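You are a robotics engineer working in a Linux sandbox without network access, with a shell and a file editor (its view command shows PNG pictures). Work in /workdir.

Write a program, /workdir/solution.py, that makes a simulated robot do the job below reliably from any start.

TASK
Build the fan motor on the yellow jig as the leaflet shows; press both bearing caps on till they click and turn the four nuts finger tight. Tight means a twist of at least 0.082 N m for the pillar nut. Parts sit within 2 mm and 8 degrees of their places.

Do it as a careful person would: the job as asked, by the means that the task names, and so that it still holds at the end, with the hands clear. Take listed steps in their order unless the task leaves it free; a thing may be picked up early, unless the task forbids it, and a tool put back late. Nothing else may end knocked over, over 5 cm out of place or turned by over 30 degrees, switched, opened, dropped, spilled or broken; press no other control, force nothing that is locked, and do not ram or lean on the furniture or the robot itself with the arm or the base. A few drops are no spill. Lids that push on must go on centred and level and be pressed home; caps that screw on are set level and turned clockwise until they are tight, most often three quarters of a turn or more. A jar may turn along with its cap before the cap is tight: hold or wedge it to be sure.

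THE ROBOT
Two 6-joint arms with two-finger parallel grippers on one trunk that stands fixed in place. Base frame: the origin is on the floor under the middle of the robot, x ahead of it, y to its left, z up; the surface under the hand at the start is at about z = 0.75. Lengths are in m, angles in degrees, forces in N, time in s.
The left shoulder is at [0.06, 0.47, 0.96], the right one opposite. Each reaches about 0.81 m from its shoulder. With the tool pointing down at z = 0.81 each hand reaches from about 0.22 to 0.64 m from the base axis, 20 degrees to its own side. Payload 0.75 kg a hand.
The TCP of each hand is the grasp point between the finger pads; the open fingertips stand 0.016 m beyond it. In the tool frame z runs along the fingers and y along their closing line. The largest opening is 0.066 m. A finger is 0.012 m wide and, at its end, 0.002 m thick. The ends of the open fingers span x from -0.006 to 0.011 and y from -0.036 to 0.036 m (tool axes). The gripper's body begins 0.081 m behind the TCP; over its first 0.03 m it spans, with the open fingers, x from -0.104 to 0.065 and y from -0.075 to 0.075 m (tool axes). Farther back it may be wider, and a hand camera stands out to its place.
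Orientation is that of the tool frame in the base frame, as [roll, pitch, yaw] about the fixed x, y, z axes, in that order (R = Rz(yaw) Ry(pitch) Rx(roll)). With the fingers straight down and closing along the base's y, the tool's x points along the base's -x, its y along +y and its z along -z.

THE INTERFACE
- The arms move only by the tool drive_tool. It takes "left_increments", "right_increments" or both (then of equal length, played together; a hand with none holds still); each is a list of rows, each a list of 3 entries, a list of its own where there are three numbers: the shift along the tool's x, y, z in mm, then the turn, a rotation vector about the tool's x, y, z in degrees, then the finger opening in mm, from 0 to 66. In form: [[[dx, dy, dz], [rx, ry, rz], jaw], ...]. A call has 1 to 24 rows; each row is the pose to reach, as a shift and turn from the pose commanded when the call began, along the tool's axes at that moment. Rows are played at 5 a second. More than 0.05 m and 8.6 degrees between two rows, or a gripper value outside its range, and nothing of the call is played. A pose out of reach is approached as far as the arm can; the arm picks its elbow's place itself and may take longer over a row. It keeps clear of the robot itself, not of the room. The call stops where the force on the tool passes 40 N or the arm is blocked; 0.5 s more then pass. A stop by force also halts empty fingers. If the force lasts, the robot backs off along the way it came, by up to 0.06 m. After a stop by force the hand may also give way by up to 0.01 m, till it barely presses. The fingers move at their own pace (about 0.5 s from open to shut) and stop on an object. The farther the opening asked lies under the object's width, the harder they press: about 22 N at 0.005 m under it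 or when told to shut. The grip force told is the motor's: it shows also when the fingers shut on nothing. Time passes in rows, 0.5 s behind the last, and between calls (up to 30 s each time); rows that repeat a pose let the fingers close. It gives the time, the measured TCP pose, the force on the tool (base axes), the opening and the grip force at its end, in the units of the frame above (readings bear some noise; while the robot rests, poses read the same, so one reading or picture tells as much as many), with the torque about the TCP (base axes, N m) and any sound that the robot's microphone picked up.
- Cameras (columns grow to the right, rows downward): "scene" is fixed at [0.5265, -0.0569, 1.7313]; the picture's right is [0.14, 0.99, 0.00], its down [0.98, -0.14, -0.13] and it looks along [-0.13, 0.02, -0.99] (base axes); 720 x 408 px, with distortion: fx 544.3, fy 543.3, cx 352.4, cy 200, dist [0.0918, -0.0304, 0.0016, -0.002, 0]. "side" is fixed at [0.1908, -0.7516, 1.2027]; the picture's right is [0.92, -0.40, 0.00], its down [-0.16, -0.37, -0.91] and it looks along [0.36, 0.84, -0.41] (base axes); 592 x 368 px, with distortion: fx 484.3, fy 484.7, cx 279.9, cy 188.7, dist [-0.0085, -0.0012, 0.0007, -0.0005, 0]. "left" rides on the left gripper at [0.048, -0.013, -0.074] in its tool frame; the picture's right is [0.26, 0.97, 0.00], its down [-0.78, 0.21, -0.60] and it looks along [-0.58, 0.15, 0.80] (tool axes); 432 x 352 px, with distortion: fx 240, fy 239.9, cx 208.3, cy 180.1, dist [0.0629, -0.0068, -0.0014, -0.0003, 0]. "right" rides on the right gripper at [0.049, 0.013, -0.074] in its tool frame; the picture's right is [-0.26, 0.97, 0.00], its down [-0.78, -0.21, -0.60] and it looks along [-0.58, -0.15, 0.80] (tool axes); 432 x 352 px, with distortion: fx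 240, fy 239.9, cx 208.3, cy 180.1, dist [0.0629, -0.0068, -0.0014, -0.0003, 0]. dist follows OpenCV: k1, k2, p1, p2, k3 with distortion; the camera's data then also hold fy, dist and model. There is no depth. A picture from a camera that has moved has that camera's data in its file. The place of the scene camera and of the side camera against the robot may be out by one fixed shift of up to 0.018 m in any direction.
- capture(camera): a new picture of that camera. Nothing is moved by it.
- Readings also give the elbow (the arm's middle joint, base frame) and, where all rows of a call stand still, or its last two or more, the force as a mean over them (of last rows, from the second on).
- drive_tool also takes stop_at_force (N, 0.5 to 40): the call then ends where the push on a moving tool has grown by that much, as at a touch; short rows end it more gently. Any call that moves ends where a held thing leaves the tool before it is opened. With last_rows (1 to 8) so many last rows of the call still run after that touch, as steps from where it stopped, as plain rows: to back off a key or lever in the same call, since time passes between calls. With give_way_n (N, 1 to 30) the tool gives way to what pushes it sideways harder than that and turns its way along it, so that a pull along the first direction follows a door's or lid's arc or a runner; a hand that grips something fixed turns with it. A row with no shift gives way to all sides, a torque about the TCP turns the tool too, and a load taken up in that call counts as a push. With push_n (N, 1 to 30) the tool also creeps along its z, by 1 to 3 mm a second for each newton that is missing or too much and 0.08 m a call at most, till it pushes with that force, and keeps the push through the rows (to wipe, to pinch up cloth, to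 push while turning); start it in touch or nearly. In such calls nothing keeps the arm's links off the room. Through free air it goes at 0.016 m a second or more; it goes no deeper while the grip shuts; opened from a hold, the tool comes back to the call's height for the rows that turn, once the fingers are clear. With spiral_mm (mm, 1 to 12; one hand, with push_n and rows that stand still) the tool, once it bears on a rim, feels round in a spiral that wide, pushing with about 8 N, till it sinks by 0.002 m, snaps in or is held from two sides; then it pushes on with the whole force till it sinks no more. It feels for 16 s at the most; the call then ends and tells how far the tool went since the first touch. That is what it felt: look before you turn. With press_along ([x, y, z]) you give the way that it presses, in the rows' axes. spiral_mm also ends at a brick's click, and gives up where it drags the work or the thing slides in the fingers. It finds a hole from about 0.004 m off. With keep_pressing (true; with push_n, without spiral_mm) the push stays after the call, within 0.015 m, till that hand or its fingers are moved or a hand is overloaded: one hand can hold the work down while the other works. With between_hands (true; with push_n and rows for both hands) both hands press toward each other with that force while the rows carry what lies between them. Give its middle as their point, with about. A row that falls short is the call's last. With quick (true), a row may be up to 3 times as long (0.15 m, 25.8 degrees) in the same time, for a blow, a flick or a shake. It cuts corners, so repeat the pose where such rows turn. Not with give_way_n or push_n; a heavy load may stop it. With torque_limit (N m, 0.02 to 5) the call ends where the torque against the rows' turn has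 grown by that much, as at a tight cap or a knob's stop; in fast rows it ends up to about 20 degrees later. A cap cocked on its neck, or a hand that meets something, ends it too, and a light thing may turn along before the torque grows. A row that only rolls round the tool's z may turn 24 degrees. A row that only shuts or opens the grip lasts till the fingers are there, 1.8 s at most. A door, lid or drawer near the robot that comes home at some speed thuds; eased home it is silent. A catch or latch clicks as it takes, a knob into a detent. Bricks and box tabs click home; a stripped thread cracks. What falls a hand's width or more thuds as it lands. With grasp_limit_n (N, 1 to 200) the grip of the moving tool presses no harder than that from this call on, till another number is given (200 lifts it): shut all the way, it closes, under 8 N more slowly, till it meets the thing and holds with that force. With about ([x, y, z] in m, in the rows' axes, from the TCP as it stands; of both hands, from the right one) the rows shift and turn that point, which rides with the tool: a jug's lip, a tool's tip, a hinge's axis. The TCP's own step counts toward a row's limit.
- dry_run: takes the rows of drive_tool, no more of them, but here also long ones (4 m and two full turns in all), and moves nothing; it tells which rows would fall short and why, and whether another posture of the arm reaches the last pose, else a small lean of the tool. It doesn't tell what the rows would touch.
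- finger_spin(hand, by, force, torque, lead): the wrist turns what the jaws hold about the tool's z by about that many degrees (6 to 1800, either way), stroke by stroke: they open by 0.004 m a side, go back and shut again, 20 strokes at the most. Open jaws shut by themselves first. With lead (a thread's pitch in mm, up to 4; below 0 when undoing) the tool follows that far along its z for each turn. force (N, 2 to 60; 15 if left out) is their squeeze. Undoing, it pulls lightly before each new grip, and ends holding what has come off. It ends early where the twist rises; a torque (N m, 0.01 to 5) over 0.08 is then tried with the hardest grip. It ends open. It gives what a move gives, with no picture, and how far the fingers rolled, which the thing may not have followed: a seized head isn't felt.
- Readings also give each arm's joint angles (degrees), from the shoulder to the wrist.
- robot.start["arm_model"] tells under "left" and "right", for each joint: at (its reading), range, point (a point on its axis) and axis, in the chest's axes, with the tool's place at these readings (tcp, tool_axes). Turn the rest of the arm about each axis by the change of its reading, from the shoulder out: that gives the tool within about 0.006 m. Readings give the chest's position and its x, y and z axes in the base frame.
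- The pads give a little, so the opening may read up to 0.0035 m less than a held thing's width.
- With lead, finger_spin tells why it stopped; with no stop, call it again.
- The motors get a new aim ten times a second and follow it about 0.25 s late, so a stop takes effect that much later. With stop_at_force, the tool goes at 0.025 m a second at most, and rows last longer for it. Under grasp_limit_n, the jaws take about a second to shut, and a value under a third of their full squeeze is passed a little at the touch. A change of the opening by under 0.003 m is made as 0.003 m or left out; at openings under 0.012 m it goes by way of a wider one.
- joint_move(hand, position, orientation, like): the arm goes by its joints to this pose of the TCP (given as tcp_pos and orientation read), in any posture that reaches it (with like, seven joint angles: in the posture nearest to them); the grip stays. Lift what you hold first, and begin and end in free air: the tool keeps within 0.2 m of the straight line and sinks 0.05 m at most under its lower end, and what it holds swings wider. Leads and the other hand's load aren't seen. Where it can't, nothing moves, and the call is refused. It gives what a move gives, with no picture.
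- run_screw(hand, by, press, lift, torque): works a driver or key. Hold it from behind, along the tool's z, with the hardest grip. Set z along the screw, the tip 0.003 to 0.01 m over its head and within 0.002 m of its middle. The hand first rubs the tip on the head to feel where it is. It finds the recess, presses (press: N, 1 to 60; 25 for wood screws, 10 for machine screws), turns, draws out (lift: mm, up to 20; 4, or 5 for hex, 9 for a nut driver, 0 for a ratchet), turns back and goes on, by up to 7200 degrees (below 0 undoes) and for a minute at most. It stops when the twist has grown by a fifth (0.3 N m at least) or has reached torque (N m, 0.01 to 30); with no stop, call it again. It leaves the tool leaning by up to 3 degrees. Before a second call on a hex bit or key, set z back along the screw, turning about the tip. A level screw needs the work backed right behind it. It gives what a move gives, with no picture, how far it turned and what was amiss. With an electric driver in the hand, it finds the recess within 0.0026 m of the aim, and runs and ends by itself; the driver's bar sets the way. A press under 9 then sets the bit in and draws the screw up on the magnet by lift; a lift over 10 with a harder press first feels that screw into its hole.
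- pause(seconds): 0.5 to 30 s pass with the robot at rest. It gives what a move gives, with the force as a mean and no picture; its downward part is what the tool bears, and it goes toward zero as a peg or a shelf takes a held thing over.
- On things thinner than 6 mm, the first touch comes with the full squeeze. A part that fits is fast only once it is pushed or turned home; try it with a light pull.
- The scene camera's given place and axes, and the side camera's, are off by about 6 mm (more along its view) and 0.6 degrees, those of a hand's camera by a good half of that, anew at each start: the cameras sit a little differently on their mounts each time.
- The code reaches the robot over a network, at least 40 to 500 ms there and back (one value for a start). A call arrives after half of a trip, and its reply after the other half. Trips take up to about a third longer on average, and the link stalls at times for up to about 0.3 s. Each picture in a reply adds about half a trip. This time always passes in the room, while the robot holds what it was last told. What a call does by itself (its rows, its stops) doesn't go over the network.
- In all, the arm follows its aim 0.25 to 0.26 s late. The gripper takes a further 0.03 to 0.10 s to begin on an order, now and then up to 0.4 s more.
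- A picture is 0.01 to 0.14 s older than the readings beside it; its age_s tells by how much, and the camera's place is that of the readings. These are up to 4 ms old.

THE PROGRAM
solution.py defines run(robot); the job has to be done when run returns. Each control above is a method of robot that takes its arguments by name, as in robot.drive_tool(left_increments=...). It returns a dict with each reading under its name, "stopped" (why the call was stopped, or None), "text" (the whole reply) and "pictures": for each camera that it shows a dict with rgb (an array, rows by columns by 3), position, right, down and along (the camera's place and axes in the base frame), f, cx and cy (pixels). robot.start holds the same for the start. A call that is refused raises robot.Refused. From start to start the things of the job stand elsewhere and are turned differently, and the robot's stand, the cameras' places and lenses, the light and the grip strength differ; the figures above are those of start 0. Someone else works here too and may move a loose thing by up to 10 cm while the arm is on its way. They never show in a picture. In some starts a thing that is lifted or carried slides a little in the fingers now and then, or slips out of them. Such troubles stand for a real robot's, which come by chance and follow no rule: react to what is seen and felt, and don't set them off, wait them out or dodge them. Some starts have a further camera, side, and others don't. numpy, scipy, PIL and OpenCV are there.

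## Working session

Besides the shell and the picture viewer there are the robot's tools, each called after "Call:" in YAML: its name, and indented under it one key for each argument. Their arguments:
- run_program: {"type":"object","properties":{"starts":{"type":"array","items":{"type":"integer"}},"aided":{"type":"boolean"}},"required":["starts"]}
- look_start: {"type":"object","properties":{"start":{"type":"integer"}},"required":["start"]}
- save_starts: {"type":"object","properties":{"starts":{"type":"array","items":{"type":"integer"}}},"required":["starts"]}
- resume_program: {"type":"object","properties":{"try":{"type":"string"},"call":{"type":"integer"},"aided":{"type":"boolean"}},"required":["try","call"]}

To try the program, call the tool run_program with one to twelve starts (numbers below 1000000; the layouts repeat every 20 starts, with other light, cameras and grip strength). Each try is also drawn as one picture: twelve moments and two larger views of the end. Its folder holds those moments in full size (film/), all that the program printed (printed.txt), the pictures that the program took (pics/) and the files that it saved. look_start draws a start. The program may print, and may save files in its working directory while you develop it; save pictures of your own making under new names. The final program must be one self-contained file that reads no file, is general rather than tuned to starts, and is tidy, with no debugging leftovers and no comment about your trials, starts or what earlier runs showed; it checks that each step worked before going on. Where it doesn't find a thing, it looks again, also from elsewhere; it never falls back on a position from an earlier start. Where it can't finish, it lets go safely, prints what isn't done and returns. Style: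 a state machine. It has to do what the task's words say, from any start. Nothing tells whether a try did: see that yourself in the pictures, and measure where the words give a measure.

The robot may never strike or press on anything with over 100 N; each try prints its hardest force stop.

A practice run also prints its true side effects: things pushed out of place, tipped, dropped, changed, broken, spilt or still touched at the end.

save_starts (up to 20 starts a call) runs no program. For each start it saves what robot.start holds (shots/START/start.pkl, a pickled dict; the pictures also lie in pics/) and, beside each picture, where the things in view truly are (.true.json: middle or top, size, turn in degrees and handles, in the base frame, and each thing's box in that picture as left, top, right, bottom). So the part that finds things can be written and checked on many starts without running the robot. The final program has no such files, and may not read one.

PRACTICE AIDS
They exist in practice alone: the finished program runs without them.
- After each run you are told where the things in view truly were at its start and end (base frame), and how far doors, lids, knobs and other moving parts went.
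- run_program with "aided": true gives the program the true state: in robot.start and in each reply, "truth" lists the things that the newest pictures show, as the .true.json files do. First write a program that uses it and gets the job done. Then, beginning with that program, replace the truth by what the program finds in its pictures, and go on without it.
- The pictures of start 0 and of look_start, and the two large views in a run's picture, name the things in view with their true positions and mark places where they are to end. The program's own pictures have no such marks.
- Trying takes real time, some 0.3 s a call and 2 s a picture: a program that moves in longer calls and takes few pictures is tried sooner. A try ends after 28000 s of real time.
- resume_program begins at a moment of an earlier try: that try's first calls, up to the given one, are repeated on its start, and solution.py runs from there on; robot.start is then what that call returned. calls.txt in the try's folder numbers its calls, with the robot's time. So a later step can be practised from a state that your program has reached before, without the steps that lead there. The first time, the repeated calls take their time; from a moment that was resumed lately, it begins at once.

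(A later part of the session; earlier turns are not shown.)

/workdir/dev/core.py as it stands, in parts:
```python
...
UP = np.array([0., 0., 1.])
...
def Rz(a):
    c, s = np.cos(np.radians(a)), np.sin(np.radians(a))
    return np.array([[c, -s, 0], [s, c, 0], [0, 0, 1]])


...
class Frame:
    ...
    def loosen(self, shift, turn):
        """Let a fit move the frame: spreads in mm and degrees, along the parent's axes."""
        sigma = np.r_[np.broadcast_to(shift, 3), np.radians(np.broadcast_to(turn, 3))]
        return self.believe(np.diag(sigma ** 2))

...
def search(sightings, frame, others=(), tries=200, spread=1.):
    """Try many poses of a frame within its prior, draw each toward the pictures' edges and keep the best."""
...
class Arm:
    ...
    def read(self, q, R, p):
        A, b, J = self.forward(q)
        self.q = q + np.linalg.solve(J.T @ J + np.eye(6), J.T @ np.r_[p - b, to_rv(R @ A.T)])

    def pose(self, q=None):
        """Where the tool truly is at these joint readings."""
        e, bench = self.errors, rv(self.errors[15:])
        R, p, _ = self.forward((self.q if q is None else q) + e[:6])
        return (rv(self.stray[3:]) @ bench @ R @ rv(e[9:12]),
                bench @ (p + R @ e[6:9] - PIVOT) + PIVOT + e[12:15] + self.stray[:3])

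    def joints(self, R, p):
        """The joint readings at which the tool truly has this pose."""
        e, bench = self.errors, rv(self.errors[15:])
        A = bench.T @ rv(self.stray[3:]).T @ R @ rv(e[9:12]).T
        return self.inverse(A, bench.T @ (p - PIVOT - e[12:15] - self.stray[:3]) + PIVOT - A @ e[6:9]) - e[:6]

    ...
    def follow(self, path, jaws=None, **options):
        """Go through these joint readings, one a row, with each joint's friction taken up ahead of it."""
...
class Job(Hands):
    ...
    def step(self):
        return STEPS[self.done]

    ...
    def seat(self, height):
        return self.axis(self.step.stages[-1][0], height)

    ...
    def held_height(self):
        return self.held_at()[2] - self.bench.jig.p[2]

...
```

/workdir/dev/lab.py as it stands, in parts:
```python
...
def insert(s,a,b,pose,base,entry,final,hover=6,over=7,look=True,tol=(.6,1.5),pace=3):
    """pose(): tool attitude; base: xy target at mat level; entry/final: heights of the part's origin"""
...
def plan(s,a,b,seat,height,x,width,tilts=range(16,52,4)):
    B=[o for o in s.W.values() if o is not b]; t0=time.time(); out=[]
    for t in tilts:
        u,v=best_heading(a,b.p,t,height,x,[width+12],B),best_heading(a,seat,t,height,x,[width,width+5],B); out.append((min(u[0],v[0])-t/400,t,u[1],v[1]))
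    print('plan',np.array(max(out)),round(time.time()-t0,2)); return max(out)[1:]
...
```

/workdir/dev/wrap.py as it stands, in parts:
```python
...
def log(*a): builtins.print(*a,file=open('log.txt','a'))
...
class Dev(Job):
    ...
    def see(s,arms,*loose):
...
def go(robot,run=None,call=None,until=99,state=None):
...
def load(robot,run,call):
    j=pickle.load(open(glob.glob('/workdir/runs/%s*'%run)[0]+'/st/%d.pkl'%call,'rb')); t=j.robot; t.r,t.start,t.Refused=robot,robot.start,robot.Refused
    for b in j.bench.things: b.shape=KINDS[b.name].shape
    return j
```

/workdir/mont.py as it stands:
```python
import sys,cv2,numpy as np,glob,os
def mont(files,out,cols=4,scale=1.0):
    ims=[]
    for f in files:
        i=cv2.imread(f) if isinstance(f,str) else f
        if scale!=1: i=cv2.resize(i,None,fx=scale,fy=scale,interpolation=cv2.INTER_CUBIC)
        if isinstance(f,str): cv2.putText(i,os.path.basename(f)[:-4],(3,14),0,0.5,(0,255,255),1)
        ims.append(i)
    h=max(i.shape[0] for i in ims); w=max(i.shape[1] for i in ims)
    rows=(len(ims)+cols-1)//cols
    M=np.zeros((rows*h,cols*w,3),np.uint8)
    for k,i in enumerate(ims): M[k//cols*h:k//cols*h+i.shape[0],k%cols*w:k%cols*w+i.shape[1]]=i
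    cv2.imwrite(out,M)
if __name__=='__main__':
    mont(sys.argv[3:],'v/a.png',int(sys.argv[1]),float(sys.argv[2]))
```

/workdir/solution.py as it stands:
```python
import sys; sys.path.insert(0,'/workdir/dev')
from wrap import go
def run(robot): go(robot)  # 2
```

```bash
cd /workdir; python3 mont.py 3 0.7 runs/054_start126/see/{0952,0968,0979,0987,0992}.jpg;  grep -E '^(97[0-9]|98[0-9]) ' runs/054_start126/trace.txt | cut -c1-160
```

```text
970 drive r 1 1811.1 [494.9 -36.6 876.9] [50.9, 48.2, 0.0, 52.6, -20.6, 64.5, 57.1] [6.4, 8.0, -1.4] -0.03 0.0201
971 drive r 1 1812.0 [495.  -36.4 877.9] [50.2, 46.2, 0.0, 56.3, -18.8, 60.3, 50.2] [4.1, 6.1, -0.7] -0.03 0.0201
972 drive r 1 1813.0 [496.5 -37.1 878.1] [49.1, 44.7, 0.0, 59.1, -16.3, 56.7, 42.2] [5.6, 8.1, -1.4] -0.04 0.0201
973 drive r 1 1814.0 [495.3 -36.7 879.4] [48.5, 43.2, 0.0, 61.7, -14.0, 53.7, 34.5] [4.4, 6.7, -1.0] -0.06 0.0201
974 drive r 1 1814.9 [496.4 -38.8 879.8] [47.3, 42.0, 0.0, 63.9, -10.5, 51.0, 25.6] [6.3, 5.3, -1.2] -0.01 0.0201
975 drive r 1 1815.9 [496.1 -38.  878.8] [46.3, 41.5, 0.0, 65.0, -6.5, 49.2, 15.9] [5.4, 6.4, -1.7] 0.0 0.0201
976 drive r 1 1816.8 [496.4 -38.8 879.2] [45.3, 41.3, 0.0, 65.3, -2.6, 48.7, 6.5] [6.0, 6.4, -0.1] -0.03 0.0201
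977 drive r 1 1817.8 [497.6 -39.4 878.2] [44.0, 41.1, 0.0, 65.9, 2.0, 47.9, -3.6] [6.6, 5.9, -1.4] 0.03 0.0201
978 joint r 0 1818.7 [495.9 -39.5 878.5] [44.0, 41.1, 0.0, 65.8, 2.5, 48.5, -4.3] [-0.5, 0.0, -2.2] 0.0 0.0201
980 drive r 22 1824.7 [496.7 -38.2 878.6] [44.2, 41.4, 0.0, 65.1, 2.1, 48.9, -3.9] [6.7, 5.1, -0.3] -0.03 0.0198
981 drive r 22 1830.2 [497.3 -38.6 878.5] [44.1, 41.6, 0.0, 64.9, 2.1, 49.1, -3.7] [6.3, 4.9, -1.0] 0.03 0.0198
982 drive r 22 1835.6 [497.8 -38.7 878.9] [44.1, 41.6, 0.0, 64.8, 1.8, 49.1, -3.6] [5.9, 5.1, -0.3] 0.0 0.0198
983 drive r 22 1841.2 [497.5 -38.3 878.2] [44.1, 41.5, 0.0, 65.2, 2.3, 48.5, -3.8] [6.5, 5.7, -1.8] -0.01 0.0198
984 drive r 22 1846.4 [497.4 -39.  878.5] [44.1, 41.6, 0.0, 64.9, 2.1, 49.1, -3.7] [6.5, 5.5, -1.9] 0.02 0.0198
985 drive r 22 1851.6 [497.4 -38.7 878.8] [44.0, 41.4, 0.0, 65.2, 2.2, 48.7, -3.8] [5.7, 6.0, -0.4] 0.04 0.0198
986 joint r 0 1852.5 [496.9 -38.7 878.8] [44.0, 41.3, 0.0, 65.4, 2.4, 48.5, -3.9] [6.0, 6.4, -1.3] -0.01 0.0198
988 drive r 2 1854.4 [496.9 -38.9 879. ] [44.0, 41.2, 0.0, 65.5, 2.4, 48.5, -3.9] [4.8, 5.1, -1.3] 0.02 0.0198
989 drive r 5 1856.2 [497.3 -38.3 899.5] [44.0, 40.3, 0.0, 63.0, 2.4, 52.2, -3.9] [1.1, 0.5, -2.8] 0.0 0.0198
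```

View /workdir/v/a.png

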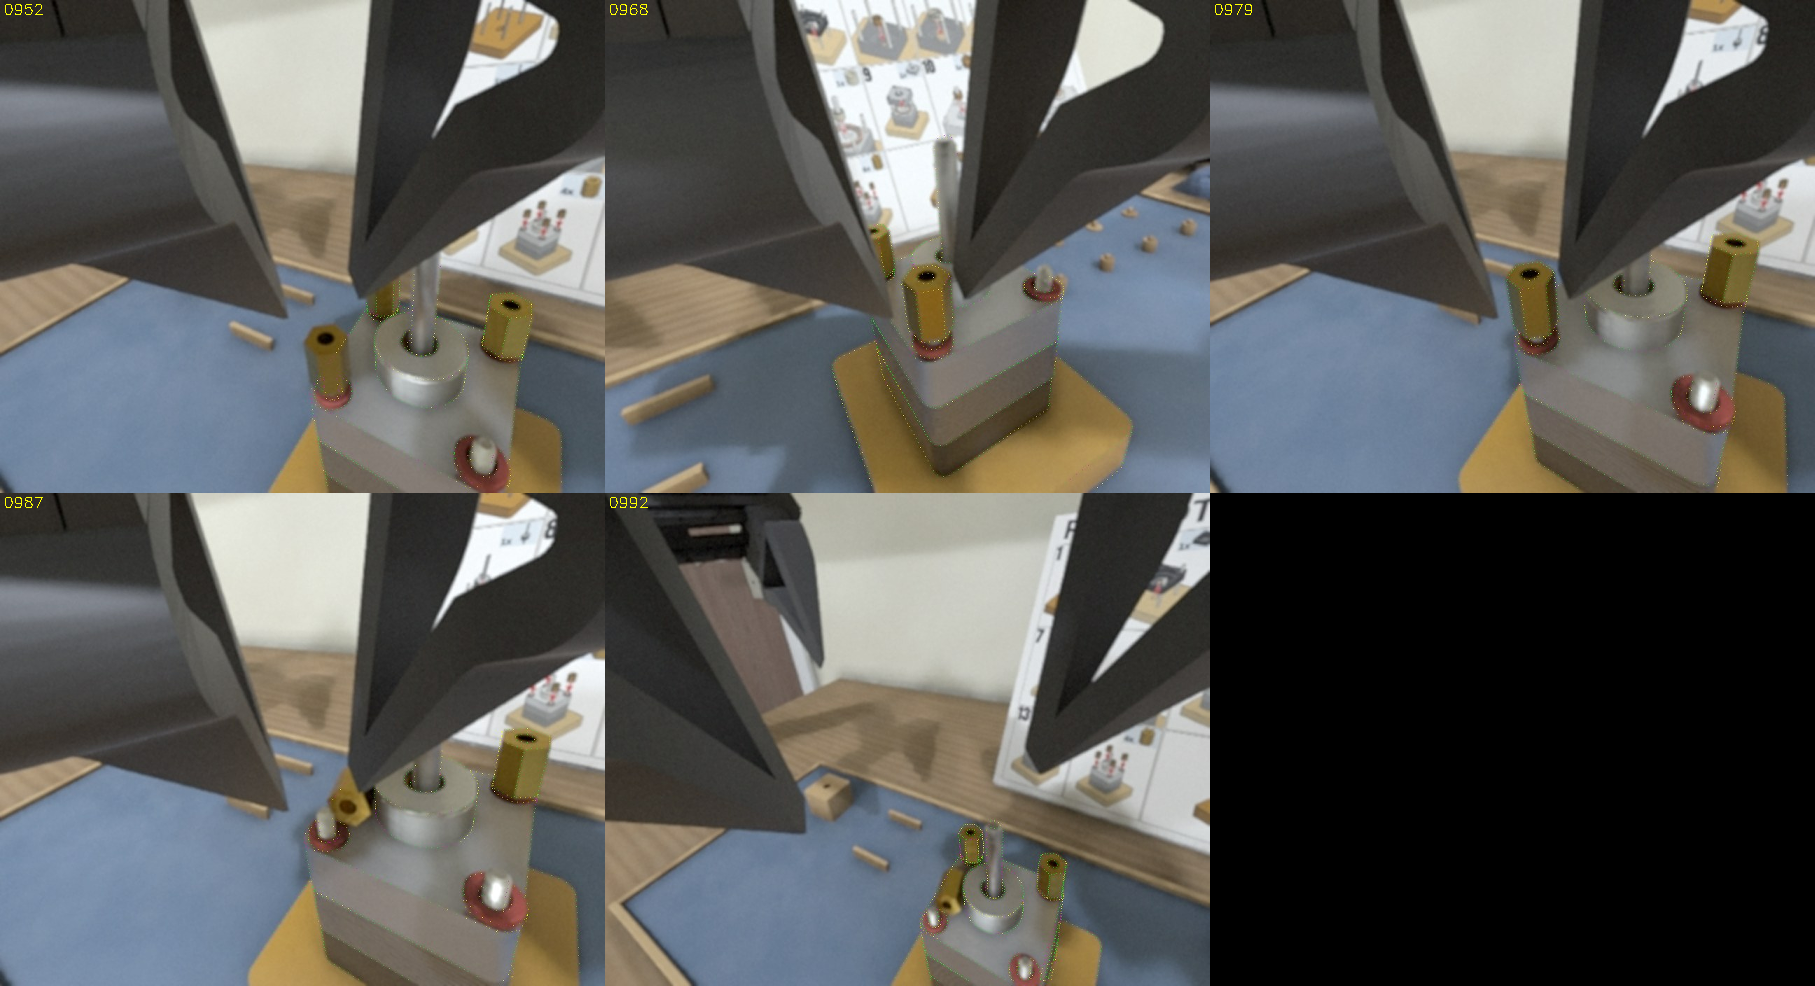

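```bash
cd /workdir; for s in 122 137 129 132 134 135 136 138 139 140 126; do echo == $s; awk '/FIT 10 cap/{on=1} /CHOOSE 11/{on=0} on' runs/054_start$s/log.txt | grep -E 'release|!!|sink|wiggled|\| cap .* at|>>>' | sed -E 's/ +/ /g; s/see l.*\| cap/cap/' | tail -7 | cut -c1-170; done
```

```text
== 122
 422 release at 85.4 low 84.4 [-1.7 -1.6 3.4]
 !! 423 drive_tool None ['heard: snap']
 427 cap 0.53 0.80 415 moved [-0.3 -0.1 0.4] [ 0. -1. -0.] at [-0.2 -0. 85.4] [ 0. -1. 2.]
 430 cap 0.55 0.76 525 moved [-0.1 -0. 0. ] [ 0. 0. -0.] at [-0.4 -0.1 85.4] [0. 0. 2.]
 433 sink 4 [ 0.03 -0.32 -2.66] F [-0.1 -0.1 1.4]
 440 cap 0.54 0.82 418 moved [0.1 0.1 0.1] [ 0. -0. -0.] at [-0.3 0.1 85.5] [0. 0. 2.]
>>> step 11 is done: cap
== 137
 430 release at 85.0 low 84.4 [-6. -3.6 3.6]
 !! 431 drive_tool None ['heard: snap']
 435 cap 0.55 0.77 470 moved [-0.3 -0.1 -0.2] [0. 1. 0.] at [ 0.3 0.3 84.8] [0. 1. 1.]
 438 cap 0.63 0.75 579 moved [-0.1 0.1 0.1] [ 0. 0. -0.] at [ 0.2 0.3 84.9] [0. 0. 1.]
 441 sink 4 [ 0. 0.42 -2.68] F [1. 0.1 3.5]
 448 cap 0.56 0.82 474 moved [-0. -0.1 0.1] [ 0. -0. 0.] at [ 0.2 0.3 85. ] [0. 0. 1.]
>>> step 11 is done: cap
== 129
 498 release at 85.5 low 84.4 [-1.4 -0.8 4.1]
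 503 cap 0.57 0.75 421 moved [0.1 0.4 0.6] [ 1. -1. 0.] at [ 0.1 0.6 85.6] [ 1. -1. 1.]
 506 cap 0.62 0.76 539 moved [-0. -0.2 -0.1] [ 0. 0. -0.] at [ 0.1 0.5 85.5] [0. 0. 1.]
 509 sink 4 [ 0.05 0.35 -2.49] F [0.2 0. 1.6]
 !! 510 drive_tool None ['heard: snap']
 516 cap 0.57 0.82 427 moved [-0. -0.1 -1.1] [ 0. -0. 0.] at [ 0.1 0.4 84.4] [0. 0. 1.]
>>> step 11 is done: cap
== 132
 412 release at 84.4 low 84.4 [-0.8 -0.3 1.6]
 417 cap 0.63 0.74 480 moved [-0.5 -0.1 0.3] [ 1. 2. -0.] at [-0. 0.1 85.3] [ 1. 2. -0.]
 420 cap 0.61 0.72 599 moved [0.4 0.1 0.1] [ 0. 0. -0.] at [ 0.4 0.2 85.4] [ 0. 0. -0.]
 423 sink 4 [-0.4 0.4 -3.8] F [ 0.4 -0.7 2.3]
 !! 424 drive_tool None ['heard: snap']
 430 cap 0.56 0.79 485 moved [ 0.1 0.2 -1.2] [ 0. 0. -0.] at [ 0.5 0.4 84.2] [ 0. 0. -0.]
>>> step 11 is done: cap
== 134
 476 release at 85.4 low 84.4 [-1. -1.1 3.8]
 481 cap 0.60 0.67 462 moved [-0.7 0.4 0.5] [1. 1. 0.] at [ 0.6 0.7 85.5] [ 1. 1. -0.]
 484 cap 0.56 0.69 582 moved [-0. 0.6 0.1] [0. 0. 0.] at [ 0.6 1.3 85.6] [ 0. 0. -0.]
 487 sink 4 [ 0.2 -0.13 -2.96] F [1.1 0.3 2.7]
 !! 488 drive_tool None ['heard: snap']
 494 cap 0.57 0.79 474 moved [ 0. -0.1 -1.3] [ 0. -0. -0.] at [ 0.6 1.2 84.3] [ 0. 0. -0.]
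>>> step 11 is done: cap
== 135
 422 release at 86.1 low 84.4 [-3.2 -2.4 4.7]
 427 cap 0.67 0.71 434 moved [0.2 0.3 0.5] [1. 1. 0.] at [ 0.4 1. 85.5] [ 1. 1. -2.]
 430 cap 0.66 0.74 552 moved [ 0.1 -0.1 0.1] [ 0. 0. -0.] at [ 0.5 0.8 85.6] [ 0. 0. -2.]
 433 sink 4 [ 0.66 -0.01 -3.35] F [1.6 0.2 1.8]
 !! 434 drive_tool None ['heard: snap']
 440 cap 0.59 0.79 433 moved [-0. -0.2 -1.1] [0. 0. 0.] at [ 0.5 0.6 84.5] [ 0. 0. -2.]
>>> step 11 is done: cap
== 136
 447 release at 85.7 low 84.4 [ 0.3 -0.1 5.3]
 452 cap 0.55 0.77 479 moved [ 0.4 -0. 0.9] [ 1. -0. 0.] at [ 0. 0.8 85.9] [ 1. -0. -1.]
 455 cap 0.62 0.75 609 moved [ 0.1 -0.2 0. ] [0. 0. 0.] at [ 0.2 0.6 85.9] [ 0. 0. -1.]
 458 sink 4 [ 0.66 -0.2 -3.8 ] F [0.9 1.5 1.9]
 !! 460 drive_tool None ['heard: snap']
 465 cap 0.54 0.81 487 moved [ 0. 0.1 -1.3] [ 0. -0. -0.] at [ 0.2 0.8 84.6] [ 0. 0. -1.]
>>> step 11 is done: cap
== 138
 438 release at 85.1 low 84.4 [-5.4 -4.4 1.6]
 443 cap 0.54 0.77 471 moved [0.1 0.5 0.3] [1. 0. 0.] at [ 0.5 0.4 85.3] [ 1. 0. -1.]
 446 cap 0.60 0.76 596 moved [ 0. -0. 0.1] [ 0. -0. -0.] at [ 0.5 0.4 85.3] [ 0. -0. -1.]
 449 sink 4 [ 0.25 -0.57 -2.83] F [1.3 0.2 2.7]
 !! 450 drive_tool None ['heard: snap']
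 456 cap 0.51 0.82 479 moved [-0.2 -0.1 -1.3] [ 0. 0. -0.] at [ 0.3 0.3 84. ] [ 0. -0. -1.]
>>> step 11 is done: cap
== 139
 400 release at 85.2 low 84.4 [-5.4 -4.7 2. ]
 405 cap 0.64 0.75 496 moved [-0.1 0.6 0.5] [1. 1. 0.] at [ 0.6 1. 85.5] [1. 1. 2.]
 408 cap 0.60 0.78 635 moved [-0.2 0. -0. ] [0. 0. 0.] at [ 0.4 1. 85.5] [0. 0. 2.]
 411 sink 4 [-0.24 -0.47 -3.57] F [0.5 0. 1.7]
 !! 413 drive_tool None ['heard: snap']
 418 cap 0.56 0.80 502 moved [ 0.2 -0.1 -1.3] [ 0. 0. -0.] at [ 0.5 1. 84.1] [0. 0. 2.]
>>> step 11 is done: cap
== 140
 442 release at 84.7 low 84.4 [0.1 1.3 6.3]
 447 cap 0.62 0.76 450 moved [-0.1 0.3 0.4] [ 0. 1. -0.] at [ 0.7 -0.2 85.4] [0. 1. 0.]
 450 cap 0.56 0.74 584 moved [ 0.1 -0. 0.2] [ 0. -0. 0.] at [ 0.8 -0.3 85.6] [ 0. -0. 0.]
 453 sink 4 [ 0.34 0.96 -4.34] F [1.7 0.4 6.4]
 !! 454 drive_tool None ['heard: snap']
 460 cap 0.58 0.83 462 moved [ 0. 0.2 -1.3] [ 0. 0. -0.] at [ 0.8 -0.1 84.3] [0. 0. 0.]
>>> step 11 is done: cap
== 126
 491 release at 85.6 low 84.4 [-1.9 -0.1 3.5]
 496 cap 0.61 0.78 481 moved [-0.8 0.1 0.6] [ 1. -0. 0.] at [-0.2 0.3 85.6] [ 1. -0. 0.]
 499 cap 0.55 0.67 608 moved [-0. -0.2 -0. ] [0. 0. 0.] at [-0.2 0.1 85.6] [0. 0. 0.]
 502 sink 4 [ 0.39 -0.07 -3.49] F [0.9 0.2 0.8]
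 !! 504 drive_tool None ['heard: snap']
 509 cap 0.51 0.79 488 moved [ 0.3 0.2 -1.3] [-0. 0. -0.] at [ 0.1 0.2 84.3] [0. 0. 0.]
>>> step 11 is done: cap
```

```bash
cd /workdir; for s in 122 137 129 132 134 135 136 138 139 140 126; do echo == $s; awk '/FIT 3 cap/{on=1} /CHOOSE 4/{on=0} on' runs/054_start$s/log.txt | grep -E 'release|!!|sink|wiggled|\| cap .* at|>>>' | sed -E 's/ +/ /g; s/see l.*\| cap/cap/; s/moved.*at/at/' | tail -8 | cut -c1-70 | tr '\n' ';'; echo; done; grep -h -B1 -A1 snap runs/05[01]_*/log.txt | grep -c release; python3 - <<'E'
import json,glob
f=glob.glob('/workdir/shots/0/**/*scene*.true.json',recursive=True)+glob.glob('/workdir/start0/pics/*true*')
print(f[:3])
if f:
    d=json.load(open(f[0])); 
    for t in (d if isinstance(d,list) else d.get('things',d)):
        if 'cap' in str(t): print(t)
E
```

```text
== 122
 154 wiggled 37.5 -> 33.6 [ 5.4 -6.3 -3.4]; 155 release at 30.6 low 28.7 [-4.5 4.1 2.9]; 161 cap 0.78 0.84 191 at [-0.5 -0.2 29.1] [-0. -1. 2.]; 164 cap 0.92 0.69 268 at [-0.7 0.2 29.5] [-0. -0. 2.]; 167 sink 4 [-0.01 -0.24 -2.84] F [ 1.3 -0.8 3. ]; !! 168 drive_tool None ['heard: snap']; 174 cap 0.83 0.85 194 at [-1.2 0.1 28.7] [-0. -0. 2.];>>> step 4 is done: cap;
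== 137
 153 sink 9.9 [ -0.95 0.73 -10.54] F [-3.9 5.1 2.4]; 154 release at 29.4 low 28.7 [-5.8 7.3 2.4]; 159 cap 0.74 0.87 397 at [ 0.5 0.1 29.8] [ 1. -0. 1.]; 162 cap 0.78 0.75 462 at [ 0.5 0. 29.6] [ 0. -0. 1.]; 165 sink 4 [-0.54 -0.15 -2.84] F [-0.3 1.6 2.9]; !! 166 drive_tool None ['heard: snap']; 172 cap 0.81 0.87 401 at [ 0.3 0.1 28.6] [ 0. -0. 1.];>>> step 4 is done: cap;
== 129
 179 sink 9.8 [-0.23 0.81 -9.99] F [-3.1 3.9 1.1]; 180 release at 29.5 low 28.7 [-5.6 6.8 0.8]; 185 cap 0.74 0.88 389 at [-0.8 0.4 29.4] [1. 1. 1.]; 188 cap 0.77 0.78 471 at [-0.5 0.3 29.4] [-0. -0. 1.]; 191 sink 4 [ 0.72 0.38 -2.46] F [ 1.5 -0.5 3.2]; !! 192 drive_tool None ['heard: snap']; 198 cap 0.76 0.88 394 at [-0.7 0.3 28.2] [-0. -0. 1.];>>> step 4 is done: cap;
== 132
 149 sink 10.3 [ -1.19 1.35 -10.75] F [-2.9 4.8 3. ]; 150 release at 30.0 low 28.7 [-6. 7.4 2.3]; 156 cap 0.83 0.90 204 at [ 0.4 -0.5 30. ] [ 0. -0. -0.]; 159 cap 0.88 0.80 273 at [ 0.5 -0.5 29.8] [-0. -0. -0.]; 164 sink 4 [ 0.14 0.62 -4.09] F [ 1.9 -1.3 3.9]; !! 165 drive_tool None ['heard: snap']; 171 cap 0.89 0.90 203 at [ 0. -0.5 28.7] [-0. -0. -0.];>>> step 4 is done: cap;
== 134
 153 sink 10.5 [-0.43 -0.89 -9.28] F [ 1.7 -0.9 1.1]; 154 release at 29.4 low 28.7 [-4.4 3.8 2.2]; 159 cap 0.76 0.87 390 at [-0.3 0.7 29.5] [ 1. 1. -0.]; 162 cap 0.78 0.78 452 at [-0.1 0.4 29.5] [ 0. 0. -0.]; 165 sink 4 [-0.11 0.59 -3.03] F [-2.2 2.5 3.8]; !! 166 drive_tool None ['heard: snap']; 172 cap 0.72 0.87 389 at [-0.3 0.2 28.6] [ 0. 0. -0.];>>> step 4 is done: cap;
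== 135
 146 sink 10.3 [ -0.24 -0.4 -10.45] F [-0.3 0.2 0.9]; 147 release at 29.8 low 28.7 [-3.9 4.7 3.2]; 152 cap 0.78 0.86 385 at [ 0.2 0.2 29.7] [ 1. -0. -2.]; 155 cap 0.83 0.78 456 at [ 0.3 0.2 29.6] [ 0. -0. -2.]; 164 sink 4 [-0.93 -0.43 -5.28] F [-1.6 1.5 2.3]; !! 165 drive_tool None ['heard: snap']; 171 cap 0.80 0.87 386 at [-0.1 0.5 28.5] [ 0. -0. -2.];>>> step 4 is done: cap;
== 136
 158 sink 11.0 [ -1.34 -0.36 -11.05] F [-0.7 -0.5 2.2]; 159 release at 30.1 low 28.7 [-6.4 6.9 1.3]; 165 cap 0.69 0.89 208 at [-0.2 -0.3 30.2] [-1. -0. -1.]; 168 cap 0.88 0.79 285 at [-0.5 -0.1 30.1] [-0. -0. -1.]; 173 sink 4 [-0.46 0.32 -2.99] F [-0.9 0. 1.8]; !! 174 drive_tool None ['heard: snap']; 180 cap 0.69 0.91 215 at [-0.5 0.2 29.5] [-0. -0. -1.];>>> step 4 is done: cap;
== 138
 175 sink 12.7 [ -0.33 -0.49 -13.83] F [ 0.6 -1.3 1.3]; 176 release at 28.6 low 28.7 [-3.2 3.2 4.3]; 181 cap 0.70 0.86 365 at [ 0.2 0.3 29.9] [ 1. 1. -1.]; 185 cap 0.84 0.78 273 at [ 0.2 0.6 29.7] [-0. -0. -1.]; 188 sink 4 [-0.65 -0.86 -2.46] F [ 0.2 -0.7 2.2]; !! 189 drive_tool None ['heard: snap']; 195 cap 0.85 0.86 203 at [-0.3 0.6 28.7] [-0. -0. -1.];>>> step 4 is done: cap;
== 139
 145 sink 9.5 [-0.5 -0.69 -8.81] F [ 1.5 -1.2 1.2]; 146 release at 29.9 low 28.7 [-1.8 1.2 1.4]; 151 cap 0.81 0.87 372 at [ 0.4 0.7 29.6] [ 0. -0. 2.]; 154 cap 0.83 0.74 439 at [ 0.6 0.7 29.6] [ 0. -0. 2.]; 157 sink 4 [-0.19 -0.59 -3.48] F [ 1.6 -2.2 3.2]; !! 159 drive_tool None ['heard: snap']; 164 cap 0.81 0.85 367 at [ 0.3 0.5 28.4] [ 0. -0. 2.];>>> step 4 is done: cap;
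== 140
 151 sink 8.2 [-0.67 -1.66 -6.62] F [ 1. -1. 2.1]; 152 release at 29.5 low 28.7 [ 0.2 -1.6 2.6]; 157 cap 0.75 0.85 402 at [-0.5 -0.4 29.5] [ 0. -0. 0.]; 160 cap 0.81 0.78 487 at [-0.4 -0.4 29.5] [ 0. -0. 0.]; 163 sink 4 [ 0.71 0.23 -2.7 ] F [ 0.1 -0.9 3.4]; !! 164 drive_tool None ['heard: snap']; 170 cap 0.79 0.83 404 at [-0.4 -0.3 28.4] [ 0. -0. 0.];>>> step 4 is done: cap;
== 126
 163 sink 11.2 [ -0.55 0.46 -11.89] F [-0.3 0.9 1.9]; 164 release at 29.4 low 28.7 [-1.8 1.7 1.8]; 169 cap 0.72 0.88 373 at [ 0.7 0.2 29.9] [ 1. -0. 0.]; 172 cap 0.73 0.81 457 at [ 0.7 0.3 29.8] [-0. 0. 0.]; 175 sink 4 [ 0.01 0.22 -3.49] F [0. 0.3 1.9]; !! 177 drive_tool None ['heard: snap']; 182 cap 0.67 0.85 369 at [ 0.4 0.4 28.8] [-0. -0. 0.];>>> step 4 is done: cap;
1
['/workdir/shots/0/pics/000_scene.true.json']
{'name': 'bearing cap', 'centre': [0.515, 0.175, 0.764], 'size': [0.029, 0.029, 0.013], 'yaw': -90.0, 'tilt': 0, 'foot_top_z': [0.758, 0.771], 'box': [478, 236, 497, 253]}
{'name': 'bearing cap', 'centre': [0.515, -0.295, 0.764], 'size': [0.029, 0.029, 0.013], 'yaw': -90.0, 'tilt': 0, 'foot_top_z': [0.758, 0.771], 'box': [213, 273, 231, 290]}
```

```bash
cd /workdir; cat runs/053_start130/solution.py; cat runs/053_start130/log.txt | cut -c1-200 | head -40; tail -3 runs/053_start130/calls.txt; ls runs/051_start130/st | sort -n | tr '\n' ' '
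```

```text
import sys; sys.path.insert(0,'/workdir/dev')
from wrap import go
def run(robot): go(robot,'051_start130',682,until=18,state='THREAD')
682 t=1106 THREAD 16 nut
    683 release at 91.9 low 90.2 [8.1 4.7 1.4]
684 t=1109 RUN_DOWN 16 nut
    687 see r 0.64/1693 sur [-0.   0.1 -0.1] 0.1 | jig 0.77 0.35 163 moved [ 0.3 -0.5  0. ] [0. 0. 0.] at [0. 0. 0.] [ 0.  0. -2.]
    687 nut height 92.13 17 [  0.87   0.24 284.4 ] jig [519.08 -57.91] -1.8
    687 straddle [-0.61 -0.07 20.51]
    692 settle r 5 [-0.66  0.63 -0.13]
    703 see r 0.58/1700 sur [-0.3 -0.3  0.8] 0.2
    714 see r 0.66/1817 sur [ 0.4  0.2 -0.5] 0.4
    714 rehearsed r [35. 60. 99.] [-0.03 -0.27  0.32  0.39 -0.12  0.02  0.1   0.    0.03 -0.09 -0.24 -0.42]
    714 straddle [ 0.3  -0.32  0.52]
    722 see r 0.55/1752 sur [-0.   0.   0.1] 0.0 | jig 0.76 0.33 173 moved [ 0.2 -0.1 -0. ] [ 0. -0. -0.] at [0. 0. 0.] [ 0.  0. -2.]
    722 nut height 91.32 44 [  0.74   0.14 297.79] jig [519.24 -58.  ] -2.0
    722 straddle [0.13 0.22 0.1 ]
    730 see r 0.59/1779 sur [ 0. -0. -0.] 0.0 | jig 0.78 0.28 169 moved [-0.2  0.1  0. ] [ 0. -0. -0.] at [0. 0. 0.] [ 0.  0. -2.]
    730 nut height 90.53 46 [  0.79   0.24 295.65] jig [519.03 -57.88] -2.0
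    730 straddle [ 0.56 -0.24  1.54]
    738 see r 0.60/1745 sur [-0.  -0.  -0.1] 0.0 | jig 0.85 0.31 177 moved [0. 0. 0.] [ 0. -0.  0.] at [0. 0. 0.] [ 0.  0. -2.]
    738 nut height 89.74 47 [  0.77   0.23 297.66] jig [519.05 -57.83] -1.8
    738 straddle [-0.35  0.25  0.98]
    746 see r 0.58/1783 sur [-0.   0.   0.2] 0.0 | jig 0.75 0.34 173 moved [ 0.1 -0.2 -0. ] [ 0.  0. -0.] at [0. 0. 0.] [ 0.  0. -2.]
    746 nut height 88.95 44 [  0.73   0.16 297.04] jig [519.14 -58.02] -2.0
    746 straddle [0.27 0.31 1.69]
    754 see r 0.60/1743 sur [-0.   0.  -0.1] 0.0 | jig 0.85 0.28 180 moved [ 0.1 -0.   0. ] [0. 0. 0.] at [0. 0. 0.] [ 0.  0. -2.]
    754 nut height 88.19 44 [  0.77   0.18 295.81] jig [519.26 -58.06] -1.9
    754 straddle [-0.43 -0.19  1.57]
    762 see r 0.63/1788 sur [-0.   0.   0.1] 0.0 | jig 0.83 0.32 184 moved [ 0.1 -0.  -0. ] [ 0. -0. -0.] at [0. 0. 0.] [ 0.  0. -2.]
    762 nut height 87.37 52 [  0.85   0.35 295.16] jig [519.34 -58.09] -1.9
    762 straddle [ 0.41 -0.74  0.6 ]
    770 see r 0.63/1743 sur [-0. -0. -0.] 0.0 | jig 0.85 0.30 184 moved [0.1 0.  0. ] [0. 0. 0.] at [0. 0. 0.] [ 0.  0. -2.]
    770 nut height 87.32 27 [  0.81   0.05 297.69] jig [519.4  -58.04] -1.9
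770 t=1372 TIGHTEN 16 nut
    770 straddle [-0.18 -0.42  0.18]
    781 wrench r [35. 60. 99.] idle 0.03 True [-0.03  0.12  0.2   0.23  0.21  0.26  0.25  0.18  0.25] [11.4 11.  11.  11.  11.  11.2 11.2 11.4 11.9]
    783 see r 0.61/1778 sur [0. 0. 0.] 0.0 | jig 0.78 0.33 183 moved [-0.  -0.2 -0. ] [ 0. -0. -0.] at [0. 0. 0.] [ 0.  0. -2.]
    783 nut height 87.39 55 [  0.89   0.31 294.51] jig [519.39 -58.27] -2.0
    783 straddle [ 0.42 -1.12  0.06]
    786 wrench r [35. 60. 99.] idle 0.03 True [0.3] [12.4]
    788 see r 0.62/1745 sur [-0.  -0.   0.1] 0.0 | jig 0.81 0.29 184 moved [ 0.1  0.1 -0. ] [0. 0. 0.] at [0. 0. 0.] [ 0.  0. -2.]
    788 nut height 87.37 54 [  0.84   0.36 298.05] jig [519.52 -58.17] -2.0
926 1720.7 s capture
927 1722.5 s drive_tool
928 1725.5 s drive_tool
15.pkl 21.pkl 36.pkl 46.pkl 59.pkl 61.pkl 74.pkl 97.pkl 99.pkl 107.pkl 131.pkl 133.pkl 141.pkl 156.pkl 158.pkl 171.pkl 187.pkl 199.pkl 213.pkl 215.pkl 224.pkl 244.pkl 246.pkl 255.pkl 271.pkl 273.pkl 276.pkl 279.pkl 286.pkl 295.pkl 316.pkl 318.pkl 327.pkl 342.pkl 344.pkl 352.pkl 377.pkl 379.pkl 387.pkl 406.pkl 408.pkl 421.pkl 431.pkl 449.pkl 451.pkl 465.pkl 478.pkl 480.pkl 490.pkl 505.pkl 507.pkl 515.pkl 529.pkl 531.pkl 539.pkl 555.pkl 660.pkl 668.pkl 682.pkl 702.pkl 705.pkl 707.pkl 708.pkl 740.pkl 748.pkl 772.pkl 868.pkl 876.pkl 888.pkl 997.pkl 1029.pkl 1061.pkl 1093.pkl 1125.pkl 1157.pkl 1189.pkl 1221.pkl 
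```

```bash
cd /workdir; cat > /tmp/t.py <<'E'
import glob,re
for f in sorted(glob.glob('runs/054*/log.txt')):
    on=False; out=[]
    for l in open(f):
        m=re.match(r'(\d+) t=\d+ (\w+) (\d+) nut',l)
        if m: on=True; st=m.group(2); k=m.group(3)
        if not on: continue
        m=re.search(r'plan .* (\d+) (-?\d+) (-?\d+) None',l)
        if m: give=int(m.group(3)); tilt=m.group(1)
        m=re.search(r'release at ([\d.]+) low 90.2 \[(.*)\]',l)
        if m: H=[]; rel=m.group(1); F=m.group(2).split()[-1]; pend=True
        m=re.search(r'nut height ([\d.]+) (\d+)',l)
        if m:
            H.append((float(m.group(1)),int(m.group(2))))
            if len(H)==3 and pend:
                pend=False; print(f[14:17],k,'t',tilt,'give',give,'F',F,'seen yaw',H[0][1],(give-20)%60,arm,S,'delta',round((S[2]-give+20+30)%60-30),'drops',round(float(rel)-H[0][0],1),round(H[0][0]-H[1][0],2),round(H[1][0]-H[2][0],2))
        m=re.search(r'rehearsed (\w) \[(.*?)\]',l)
        if m: arm=m.group(1); S=[float(x) for x in m.group(2).split()]
E
python3 /tmp/t.py | sort -k2,2n -s
```

```text
122 15 t 25 give 57 F 1.4 seen yaw 37 37 l [50.0, 50.0, -31.0] delta -8 drops -0.2 0.83 0.83
126 15 t 25 give 57 F 1.5 seen yaw 38 37 l [45.0, 55.0, -27.0] delta -4 drops 0.3 0.62 0.67
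129 15 t 25 give 56 F -2.6 seen yaw 37 36 l [45.0, 50.0, -26.0] delta -2 drops -0.1 0.72 0.8
132 15 t 25 give 57 F -3.8 seen yaw 36 37 l [45.0, 50.0, -32.0] delta -9 drops -0.3 0.73 0.76
134 15 t 25 give 57 F 0.9 seen yaw 38 37 l [45.0, 50.0, -31.0] delta -8 drops 0.1 0.65 0.75
135 15 t 25 give 52 F 2.3 seen yaw 36 32 l [45.0, 50.0, -31.0] delta -3 drops -1.5 1.01 0.72
136 15 t 25 give 52 F 3. seen yaw 35 32 l [50.0, 55.0, -31.0] delta -3 drops -0.4 0.64 0.87
137 15 t 25 give 56 F -4.1 seen yaw 38 36 l [50.0, 50.0, -31.0] delta -7 drops 0.6 0.82 0.77
138 15 t 25 give 57 F 0. seen yaw 39 37 l [50.0, 60.0, -27.0] delta -4 drops -2.2 1.0 0.76
139 15 t 25 give 57 F -2.4 seen yaw 38 37 l [50.0, 50.0, -31.0] delta -8 drops -0.4 0.74 0.79
140 15 t 25 give 57 F -2.5 seen yaw 38 37 l [45.0, 50.0, -32.0] delta -9 drops -0.5 1.09 0.85
122 16 t 25 give 89 F 2.1 seen yaw 4 9 r [30.0, 60.0, 104.0] delta -25 drops 0.8 0.75 0.08
126 16 t 25 give 89 F 2.2 seen yaw 10 9 r [35.0, 60.0, 104.0] delta -25 drops 0.5 0.54 0.79
129 16 t 25 give 83 F 0.7 seen yaw 2 3 r [40.0, 60.0, 101.0] delta -22 drops 0.3 0.61 0.75
132 16 t 25 give 89 F -1.4 seen yaw 13 9 r [30.0, 60.0, 104.0] delta -25 drops -0.2 0.74 0.85
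134 16 t 25 give 89 F -0.3 seen yaw 12 9 r [35.0, 60.0, 101.0] delta -28 drops -0.7 1.07 0.76
135 16 t 25 give 89 F 1.7 seen yaw 14 9 r [30.0, 60.0, 101.0] delta -28 drops -0.0 0.5 0.8
136 16 t 25 give 83 F 0.1 seen yaw 7 3 r [30.0, 60.0, 98.0] delta -25 drops -0.4 0.9 0.87
137 16 t 25 give 93 F 2.1 seen yaw 14 13 r [35.0, 60.0, 103.0] delta -30 drops 0.1 0.67 0.9
138 16 t 25 give 79 F 0.4 seen yaw 1 59 r [35.0, 60.0, 99.0] delta -20 drops -0.5 0.79 0.86
139 16 t 25 give 84 F 2.1 seen yaw 4 4 r [30.0, 60.0, 104.0] delta -20 drops 0.5 0.62 0.87
140 16 t 25 give 84 F 2.2 seen yaw 6 4 r [35.0, 60.0, 104.0] delta -20 drops -0.6 0.85 0.83
126 17 t 25 give 30 F 3.5 seen yaw 8 10 r [25.0, 60.0, 48.0] delta -22 drops 1.1 0.4 0.76
129 17 t 25 give 29 F 3.9 seen yaw 7 9 r [30.0, 60.0, 47.0] delta -22 drops -0.6 0.52 0.81
132 17 t 25 give 30 F 2.8 seen yaw 11 10 r [25.0, 60.0, 42.0] delta -28 drops -1.3 1.0 0.65
134 17 t 25 give 30 F 0.2 seen yaw 8 10 r [25.0, 60.0, 42.0] delta -28 drops -0.5 1.0 0.94
135 17 t 25 give 25 F 0.6 seen yaw 8 5 r [25.0, 60.0, 40.0] delta -25 drops -0.0 0.79 0.82
136 17 t 25 give 24 F 3.2 seen yaw 5 4 r [30.0, 60.0, 42.0] delta -22 drops -0.4 0.51 0.65
137 17 t 25 give 29 F 4.1 seen yaw 6 9 r [30.0, 60.0, 41.0] delta -28 drops -0.1 0.52 0.76
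138 17 t 25 give 30 F 3.7 seen yaw 9 10 r [25.0, 60.0, 47.0] delta -23 drops 0.2 0.8 0.85
139 17 t 25 give 30 F 3.1 seen yaw 7 10 r [25.0, 60.0, 47.0] delta -23 drops -0.7 0.77 0.89
140 17 t 25 give 30 F 2.9 seen yaw 10 10 r [25.0, 60.0, 45.0] delta -25 drops -0.7 0.68 0.76
129 18 t 25 give 106 F 1.9 seen yaw 23 26 r [25.0, 120.0, 101.0] delta 15 drops 0.4 0.62 0.79
132 18 t 25 give 112 F 1.8 seen yaw 33 32 r [25.0, 120.0, 102.0] delta 10 drops -0.2 0.73 0.89
134 18 t 25 give 112 F 2. seen yaw 33 32 r [25.0, 120.0, 102.0] delta 10 drops -0.3 0.55 0.84
135 18 t 25 give 117 F 3.2 seen yaw 40 37 r [25.0, 120.0, 102.0] delta 5 drops 0.5 0.75 0.79
136 18 t 25 give 111 F 2.4 seen yaw 32 31 r [25.0, 120.0, 101.0] delta 10 drops -0.8 0.61 0.84
137 18 t 25 give 110 F 1.7 seen yaw 32 30 r [25.0, 120.0, 103.0] delta 13 drops 0.1 0.73 0.84
138 18 t 25 give 107 F -1.3 seen yaw 28 27 r [25.0, 120.0, 102.0] delta 15 drops -0.4 0.67 0.74
139 18 t 25 give 111 F 2.9 seen yaw 26 31 r [25.0, 120.0, 101.0] delta 10 drops -0.4 0.78 0.75
140 18 t 25 give 112 F 1.6 seen yaw 33 32 r [25.0, 120.0, 102.0] delta 10 drops 0.2 0.89 0.83
```

```bash
cd /workdir
cat > dev/tug.py <<'E'
from wrap import *
def run(robot):
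    j=load(robot,'051_start130',682); arm=j.plan.arm; step=j.step
    def turn(a0,press):
        (R,p),c=arm.pose(arm.goal),j.seat(step.low); p=p+(arm.pose()[1][2]-p[2])*UP
        arm.follow([arm.joints(Rz(-a)@R,c+Rz(-a)@(p-c)-press*min(k/2,1)*UP) for k,a in enumerate(np.linspace(0,a0,9))][1:])
        log('turned',a0,round(j.held_height(),1),arm.force,arm.gap)
    def tug(d):
        h=j.held_height(); R,p=arm.pose(arm.goal); p=np.r_[p[:2],arm.pose()[1][2]]
        arm.go(R,p+d*UP,pace=3); r=j.held_height()-h
        log('tug',d,'rise',round(r,1),arm.force,arm.gap)
        v=j.see(j.arms,j.plan.part.loosen((1,.3,1),(1,2,1)))
        arm.go(R,p-1*UP,pace=3); log('back',round(j.held_height(),1),arm.force)
        return r
    log('start',j.held_height(),arm.force)
    tug(3)
    turn(20,5); tug(4); tug(7); tug(10)
    turn(-10,0); tug(5)
    turn(-10,0); tug(5)
    turn(-10,0); tug(5)
    turn(-15,0); tug(5)
    print(open('log.txt').read()[-100:])
E
cat > solution.py <<'E'
import sys; sys.path.insert(0,'/workdir/dev')
from tug import run
E
```

```text
(no output)
```

Call:
resume_program:
  try: "051_start130"
  call: 682

```text
start 130: the program crashed; ended at 1146 s after 35 calls; force stops 0; side effects: none; picture: runs/055_start130/film.png
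truly, at the start (base frame, m): rear end bell middle [0.475, 0.075, 0.768], turned -90.0 degrees; front end bell middle [0.475, -0.195, 0.769], turned -90.0 degrees; stator middle [0.585, 0.075, 0.778], turned -90.0 degrees; armature middle [0.595, 0.165, 0.825], turned -90.0 degrees; nylon spacer middle [0.595, 0.215, 0.764], turned -90.0 degrees; shaft bush middle [0.455, 0.155, 0.763], turned -90.0 degrees; felt ring middle [0.455, 0.208, 0.762], turned -90.0 degrees; shaft bush middle [0.455, -0.275, 0.763], turned -90.0 degrees; felt ring middle [0.455, -0.328, 0.762], turned -90.0 degrees; fibre washer middle [0.57, -0.175, 0.769], turned -90.0 degrees; fibre washer middle [0.57, -0.223, 0.769], turned -90.0 degrees; fibre washer middle [0.57, -0.271, 0.769], turned -90.0 degrees; fibre washer middle [0.57, -0.319, 0.769], turned -90.0 degrees; bearing cap middle [0.515, 0.175, 0.764], turned -90.0 degrees; bearing cap middle [0.515, -0.295, 0.764], turned -90.0 degrees; pillar nut middle [0.62, -0.175, 0.769], turned -90.0 degrees
truly, at the end (base frame, m): rear end bell middle [0.527, -0.077, 0.792], turned -108.0 degrees; front end bell middle [0.527, -0.076, 0.833], turned -108.0 degrees; stator middle [0.527, -0.076, 0.812], turned -108.0 degrees; armature middle [0.527, -0.076, 0.833], turned -139.0 degrees; shaft bush middle [0.527, -0.076, 0.847], turned -135.0 degrees; fibre washer middle [0.499, -0.091, 0.844], turned -92.0 degrees; fibre washer middle [0.513, -0.048, 0.843], turned -124.0 degrees; fibre washer middle [0.542, -0.104, 0.843], turned -68.0 degrees; fibre washer middle [0.555, -0.062, 0.843], turned -55.0 degrees; bearing cap middle [0.527, -0.076, 0.849], turned -110.0 degrees; pillar nut middle [0.62, -0.175, 0.769], turned -90.0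 degrees; pillar nut middle [0.62, -0.223, 0.769], turned -90.0 degrees; pillar nut middle [0.542, -0.104, 0.859], turned -9.0 degrees; pillar nut middle [0.555, -0.061, 0.854], turned -91.0 degrees; motor jig middle [0.527, -0.076, 0.805], turned -107.0 degrees; motor tray middle [0.535, -0.06, 0.769], turned -90.0 degrees
Traceback (most recent call last):
  File "/workdir/dev/tug.py", line 21, in run
    turn(-15,0); tug(5)
                 ~~~^^^
  File "/workdir/dev/tug.py", line 10, in tug
    arm.go(R,p+d*UP,pace=3); r=j.held_height()-h
    ~~~~~~^^^^^^^^^^^^^^^^^
  File "/workdir/dev/core.py", line 745, in go
    self.follow(self.line(R, p, pace), jaw)
    ~~~~~~~~~~~^^^^^^^^^^^^^^^^^^^^^^^^^^^^
  File "/workdir/dev/core.py", line 730, in follow
    self.drive(rows, openings, **options)
    ~~~~~~~~~~^^^^^^^^^^^^^^^^^^^^^^^^^^^
  File "/workdir/dev/core.py", line 719, in drive
    raise (Slip if 'left the tool' in why else Trouble)(f'the {self.name} arm stopped short: {why}')
core.Slip: the right arm stopped short: stopped in row 5 (right hand): the held thing left the tool; the commanded pose is now the measured one
```

```bash
cd /workdir; cat runs/055_start130/log.txt | cut -c1-220
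```

```text
start 91.88617106035952 [1.9 1.3 3.6]
tug 3 rise 3.1 [-3.  -1.7 -1.6] 11.0
    685 see l 0.81/1307 sur [-0.1  0.1 -0.2] 0.1 r 0.64/1864 sur [-0.2 -0.4  0.1] 0.0 | nut 0.72 0.21 351 moved [ 0.  -0.1  0.3] [0. 0. 0.] at [ 20.9 -24.   94.8] [ 1.  1. 92.]
back 91.7 [0.6 0.1 6.3]
turned 20 91.7 [5.5 3.9 3.1] 11.0
tug 4 rise 1.5 [ -2.6   0.2 -12.6] 11.0
    690 see l 0.72/1340 sur [ 2.7  0.1 -1.4] 0.5 r 0.67/1819 sur [ 2.4 -0.3 -1.3] 1.0 | nut 0.83 0.19 346 moved [-0.  -0.1  0.1] [ 0. -0. -1.] at [ 21.8 -23.7  91.9] [ 1.  1. 73.]
back 90.6 [ 9.4  5.4 -1.1]
tug 7 rise 1.4 [  3.4   3.5 -11.5] 11.0
    694 see l 0.70/1357 sur [ 0.3  0.1 -0.2] 0.0 r 0.66/1804 sur [0.3 0.5 0.2] 0.1 | nut 0.84 0.18 346 moved [0.  0.1 0.3] [-0.  0. -1.] at [ 21.9 -24.   91.9] [-0.  1. 74.]
back 90.5 [3.2 0.2 8.7]
tug 10 rise 2.6 [  1.8   1.1 -12.9] 11.0
    698 see l 0.68/1369 sur [ 2.   0.2 -1.7] 0.8 r 0.66/1816 sur [ 1.9  0.1 -1. ] 0.8 | nut 0.84 0.18 346 moved [ 0.1 -0.1  0.2] [ 0. -0. -0.] at [ 21.7 -24.1  92. ] [ 0.  1. 75.]
back 90.2 [11.2  8.3 -1.3]
turned -10 90.2 [-3.  -2.5 -2.1] 11.0
tug 5 rise 3.9 [ 0.8  0.2 -3.5] 11.0
    703 see l 0.75/1381 sur [-4.  -0.2  2.2] 0.7 r 0.64/1919 sur [-3.3  0.7  2.3] 1.7 | nut 0.78 0.21 344 moved [-0.3  0.2  0.8] [-0.  0.  0.] at [ 20.3 -24.4  95.8] [-1. -1. 83.]
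back 95.4 [-7.9 -5.9  5.3]
turned -10 95.3 [-9.8 -5.5  0.5] 11.0
tug 5 rise 6.0 [-3.  -0.6 -2.6] 11.0
    708 see l 0.75/1373 sur [-0.  -0.   0.2] 0.1 r 0.66/1889 sur [-0.3 -0.2 -0.2] 0.1 | nut 0.80 0.18 337 moved [-0.1  0.   0.2] [-0. -0.  0.] at [ 21.5 -22.8 101. ] [ 1.  1. 93.]
back 93.5 [1.3 1.1 1.7]
turned -10 92.0 [-6.3 -3.2 -1.4] 11.6
tug 5 rise 0.1 [-3.7 -1.7 -1.9] 11.6
    713 see l 0.72/1391 sur [ 0.   0.1 -0. ] 0.0 r 0.64/1989 sur [-0.2 -0.3 -0.4] 0.1 | nut 0.63 0.16 361 moved [-0.6 -0.1  0.3] [0. 0. 1.] at [ 21.9 -23.4  91.7] [  1.   1. 102.]
back 92.3 [-2.9 -2.7 -2.3]
turned -15 90.9 [12.2  5.5  4.3] 11.299999999999999
   !! 716 drive_tool stopped in row 5 (right hand): the held thing left the tool; the commanded pose is now the measured one []
```

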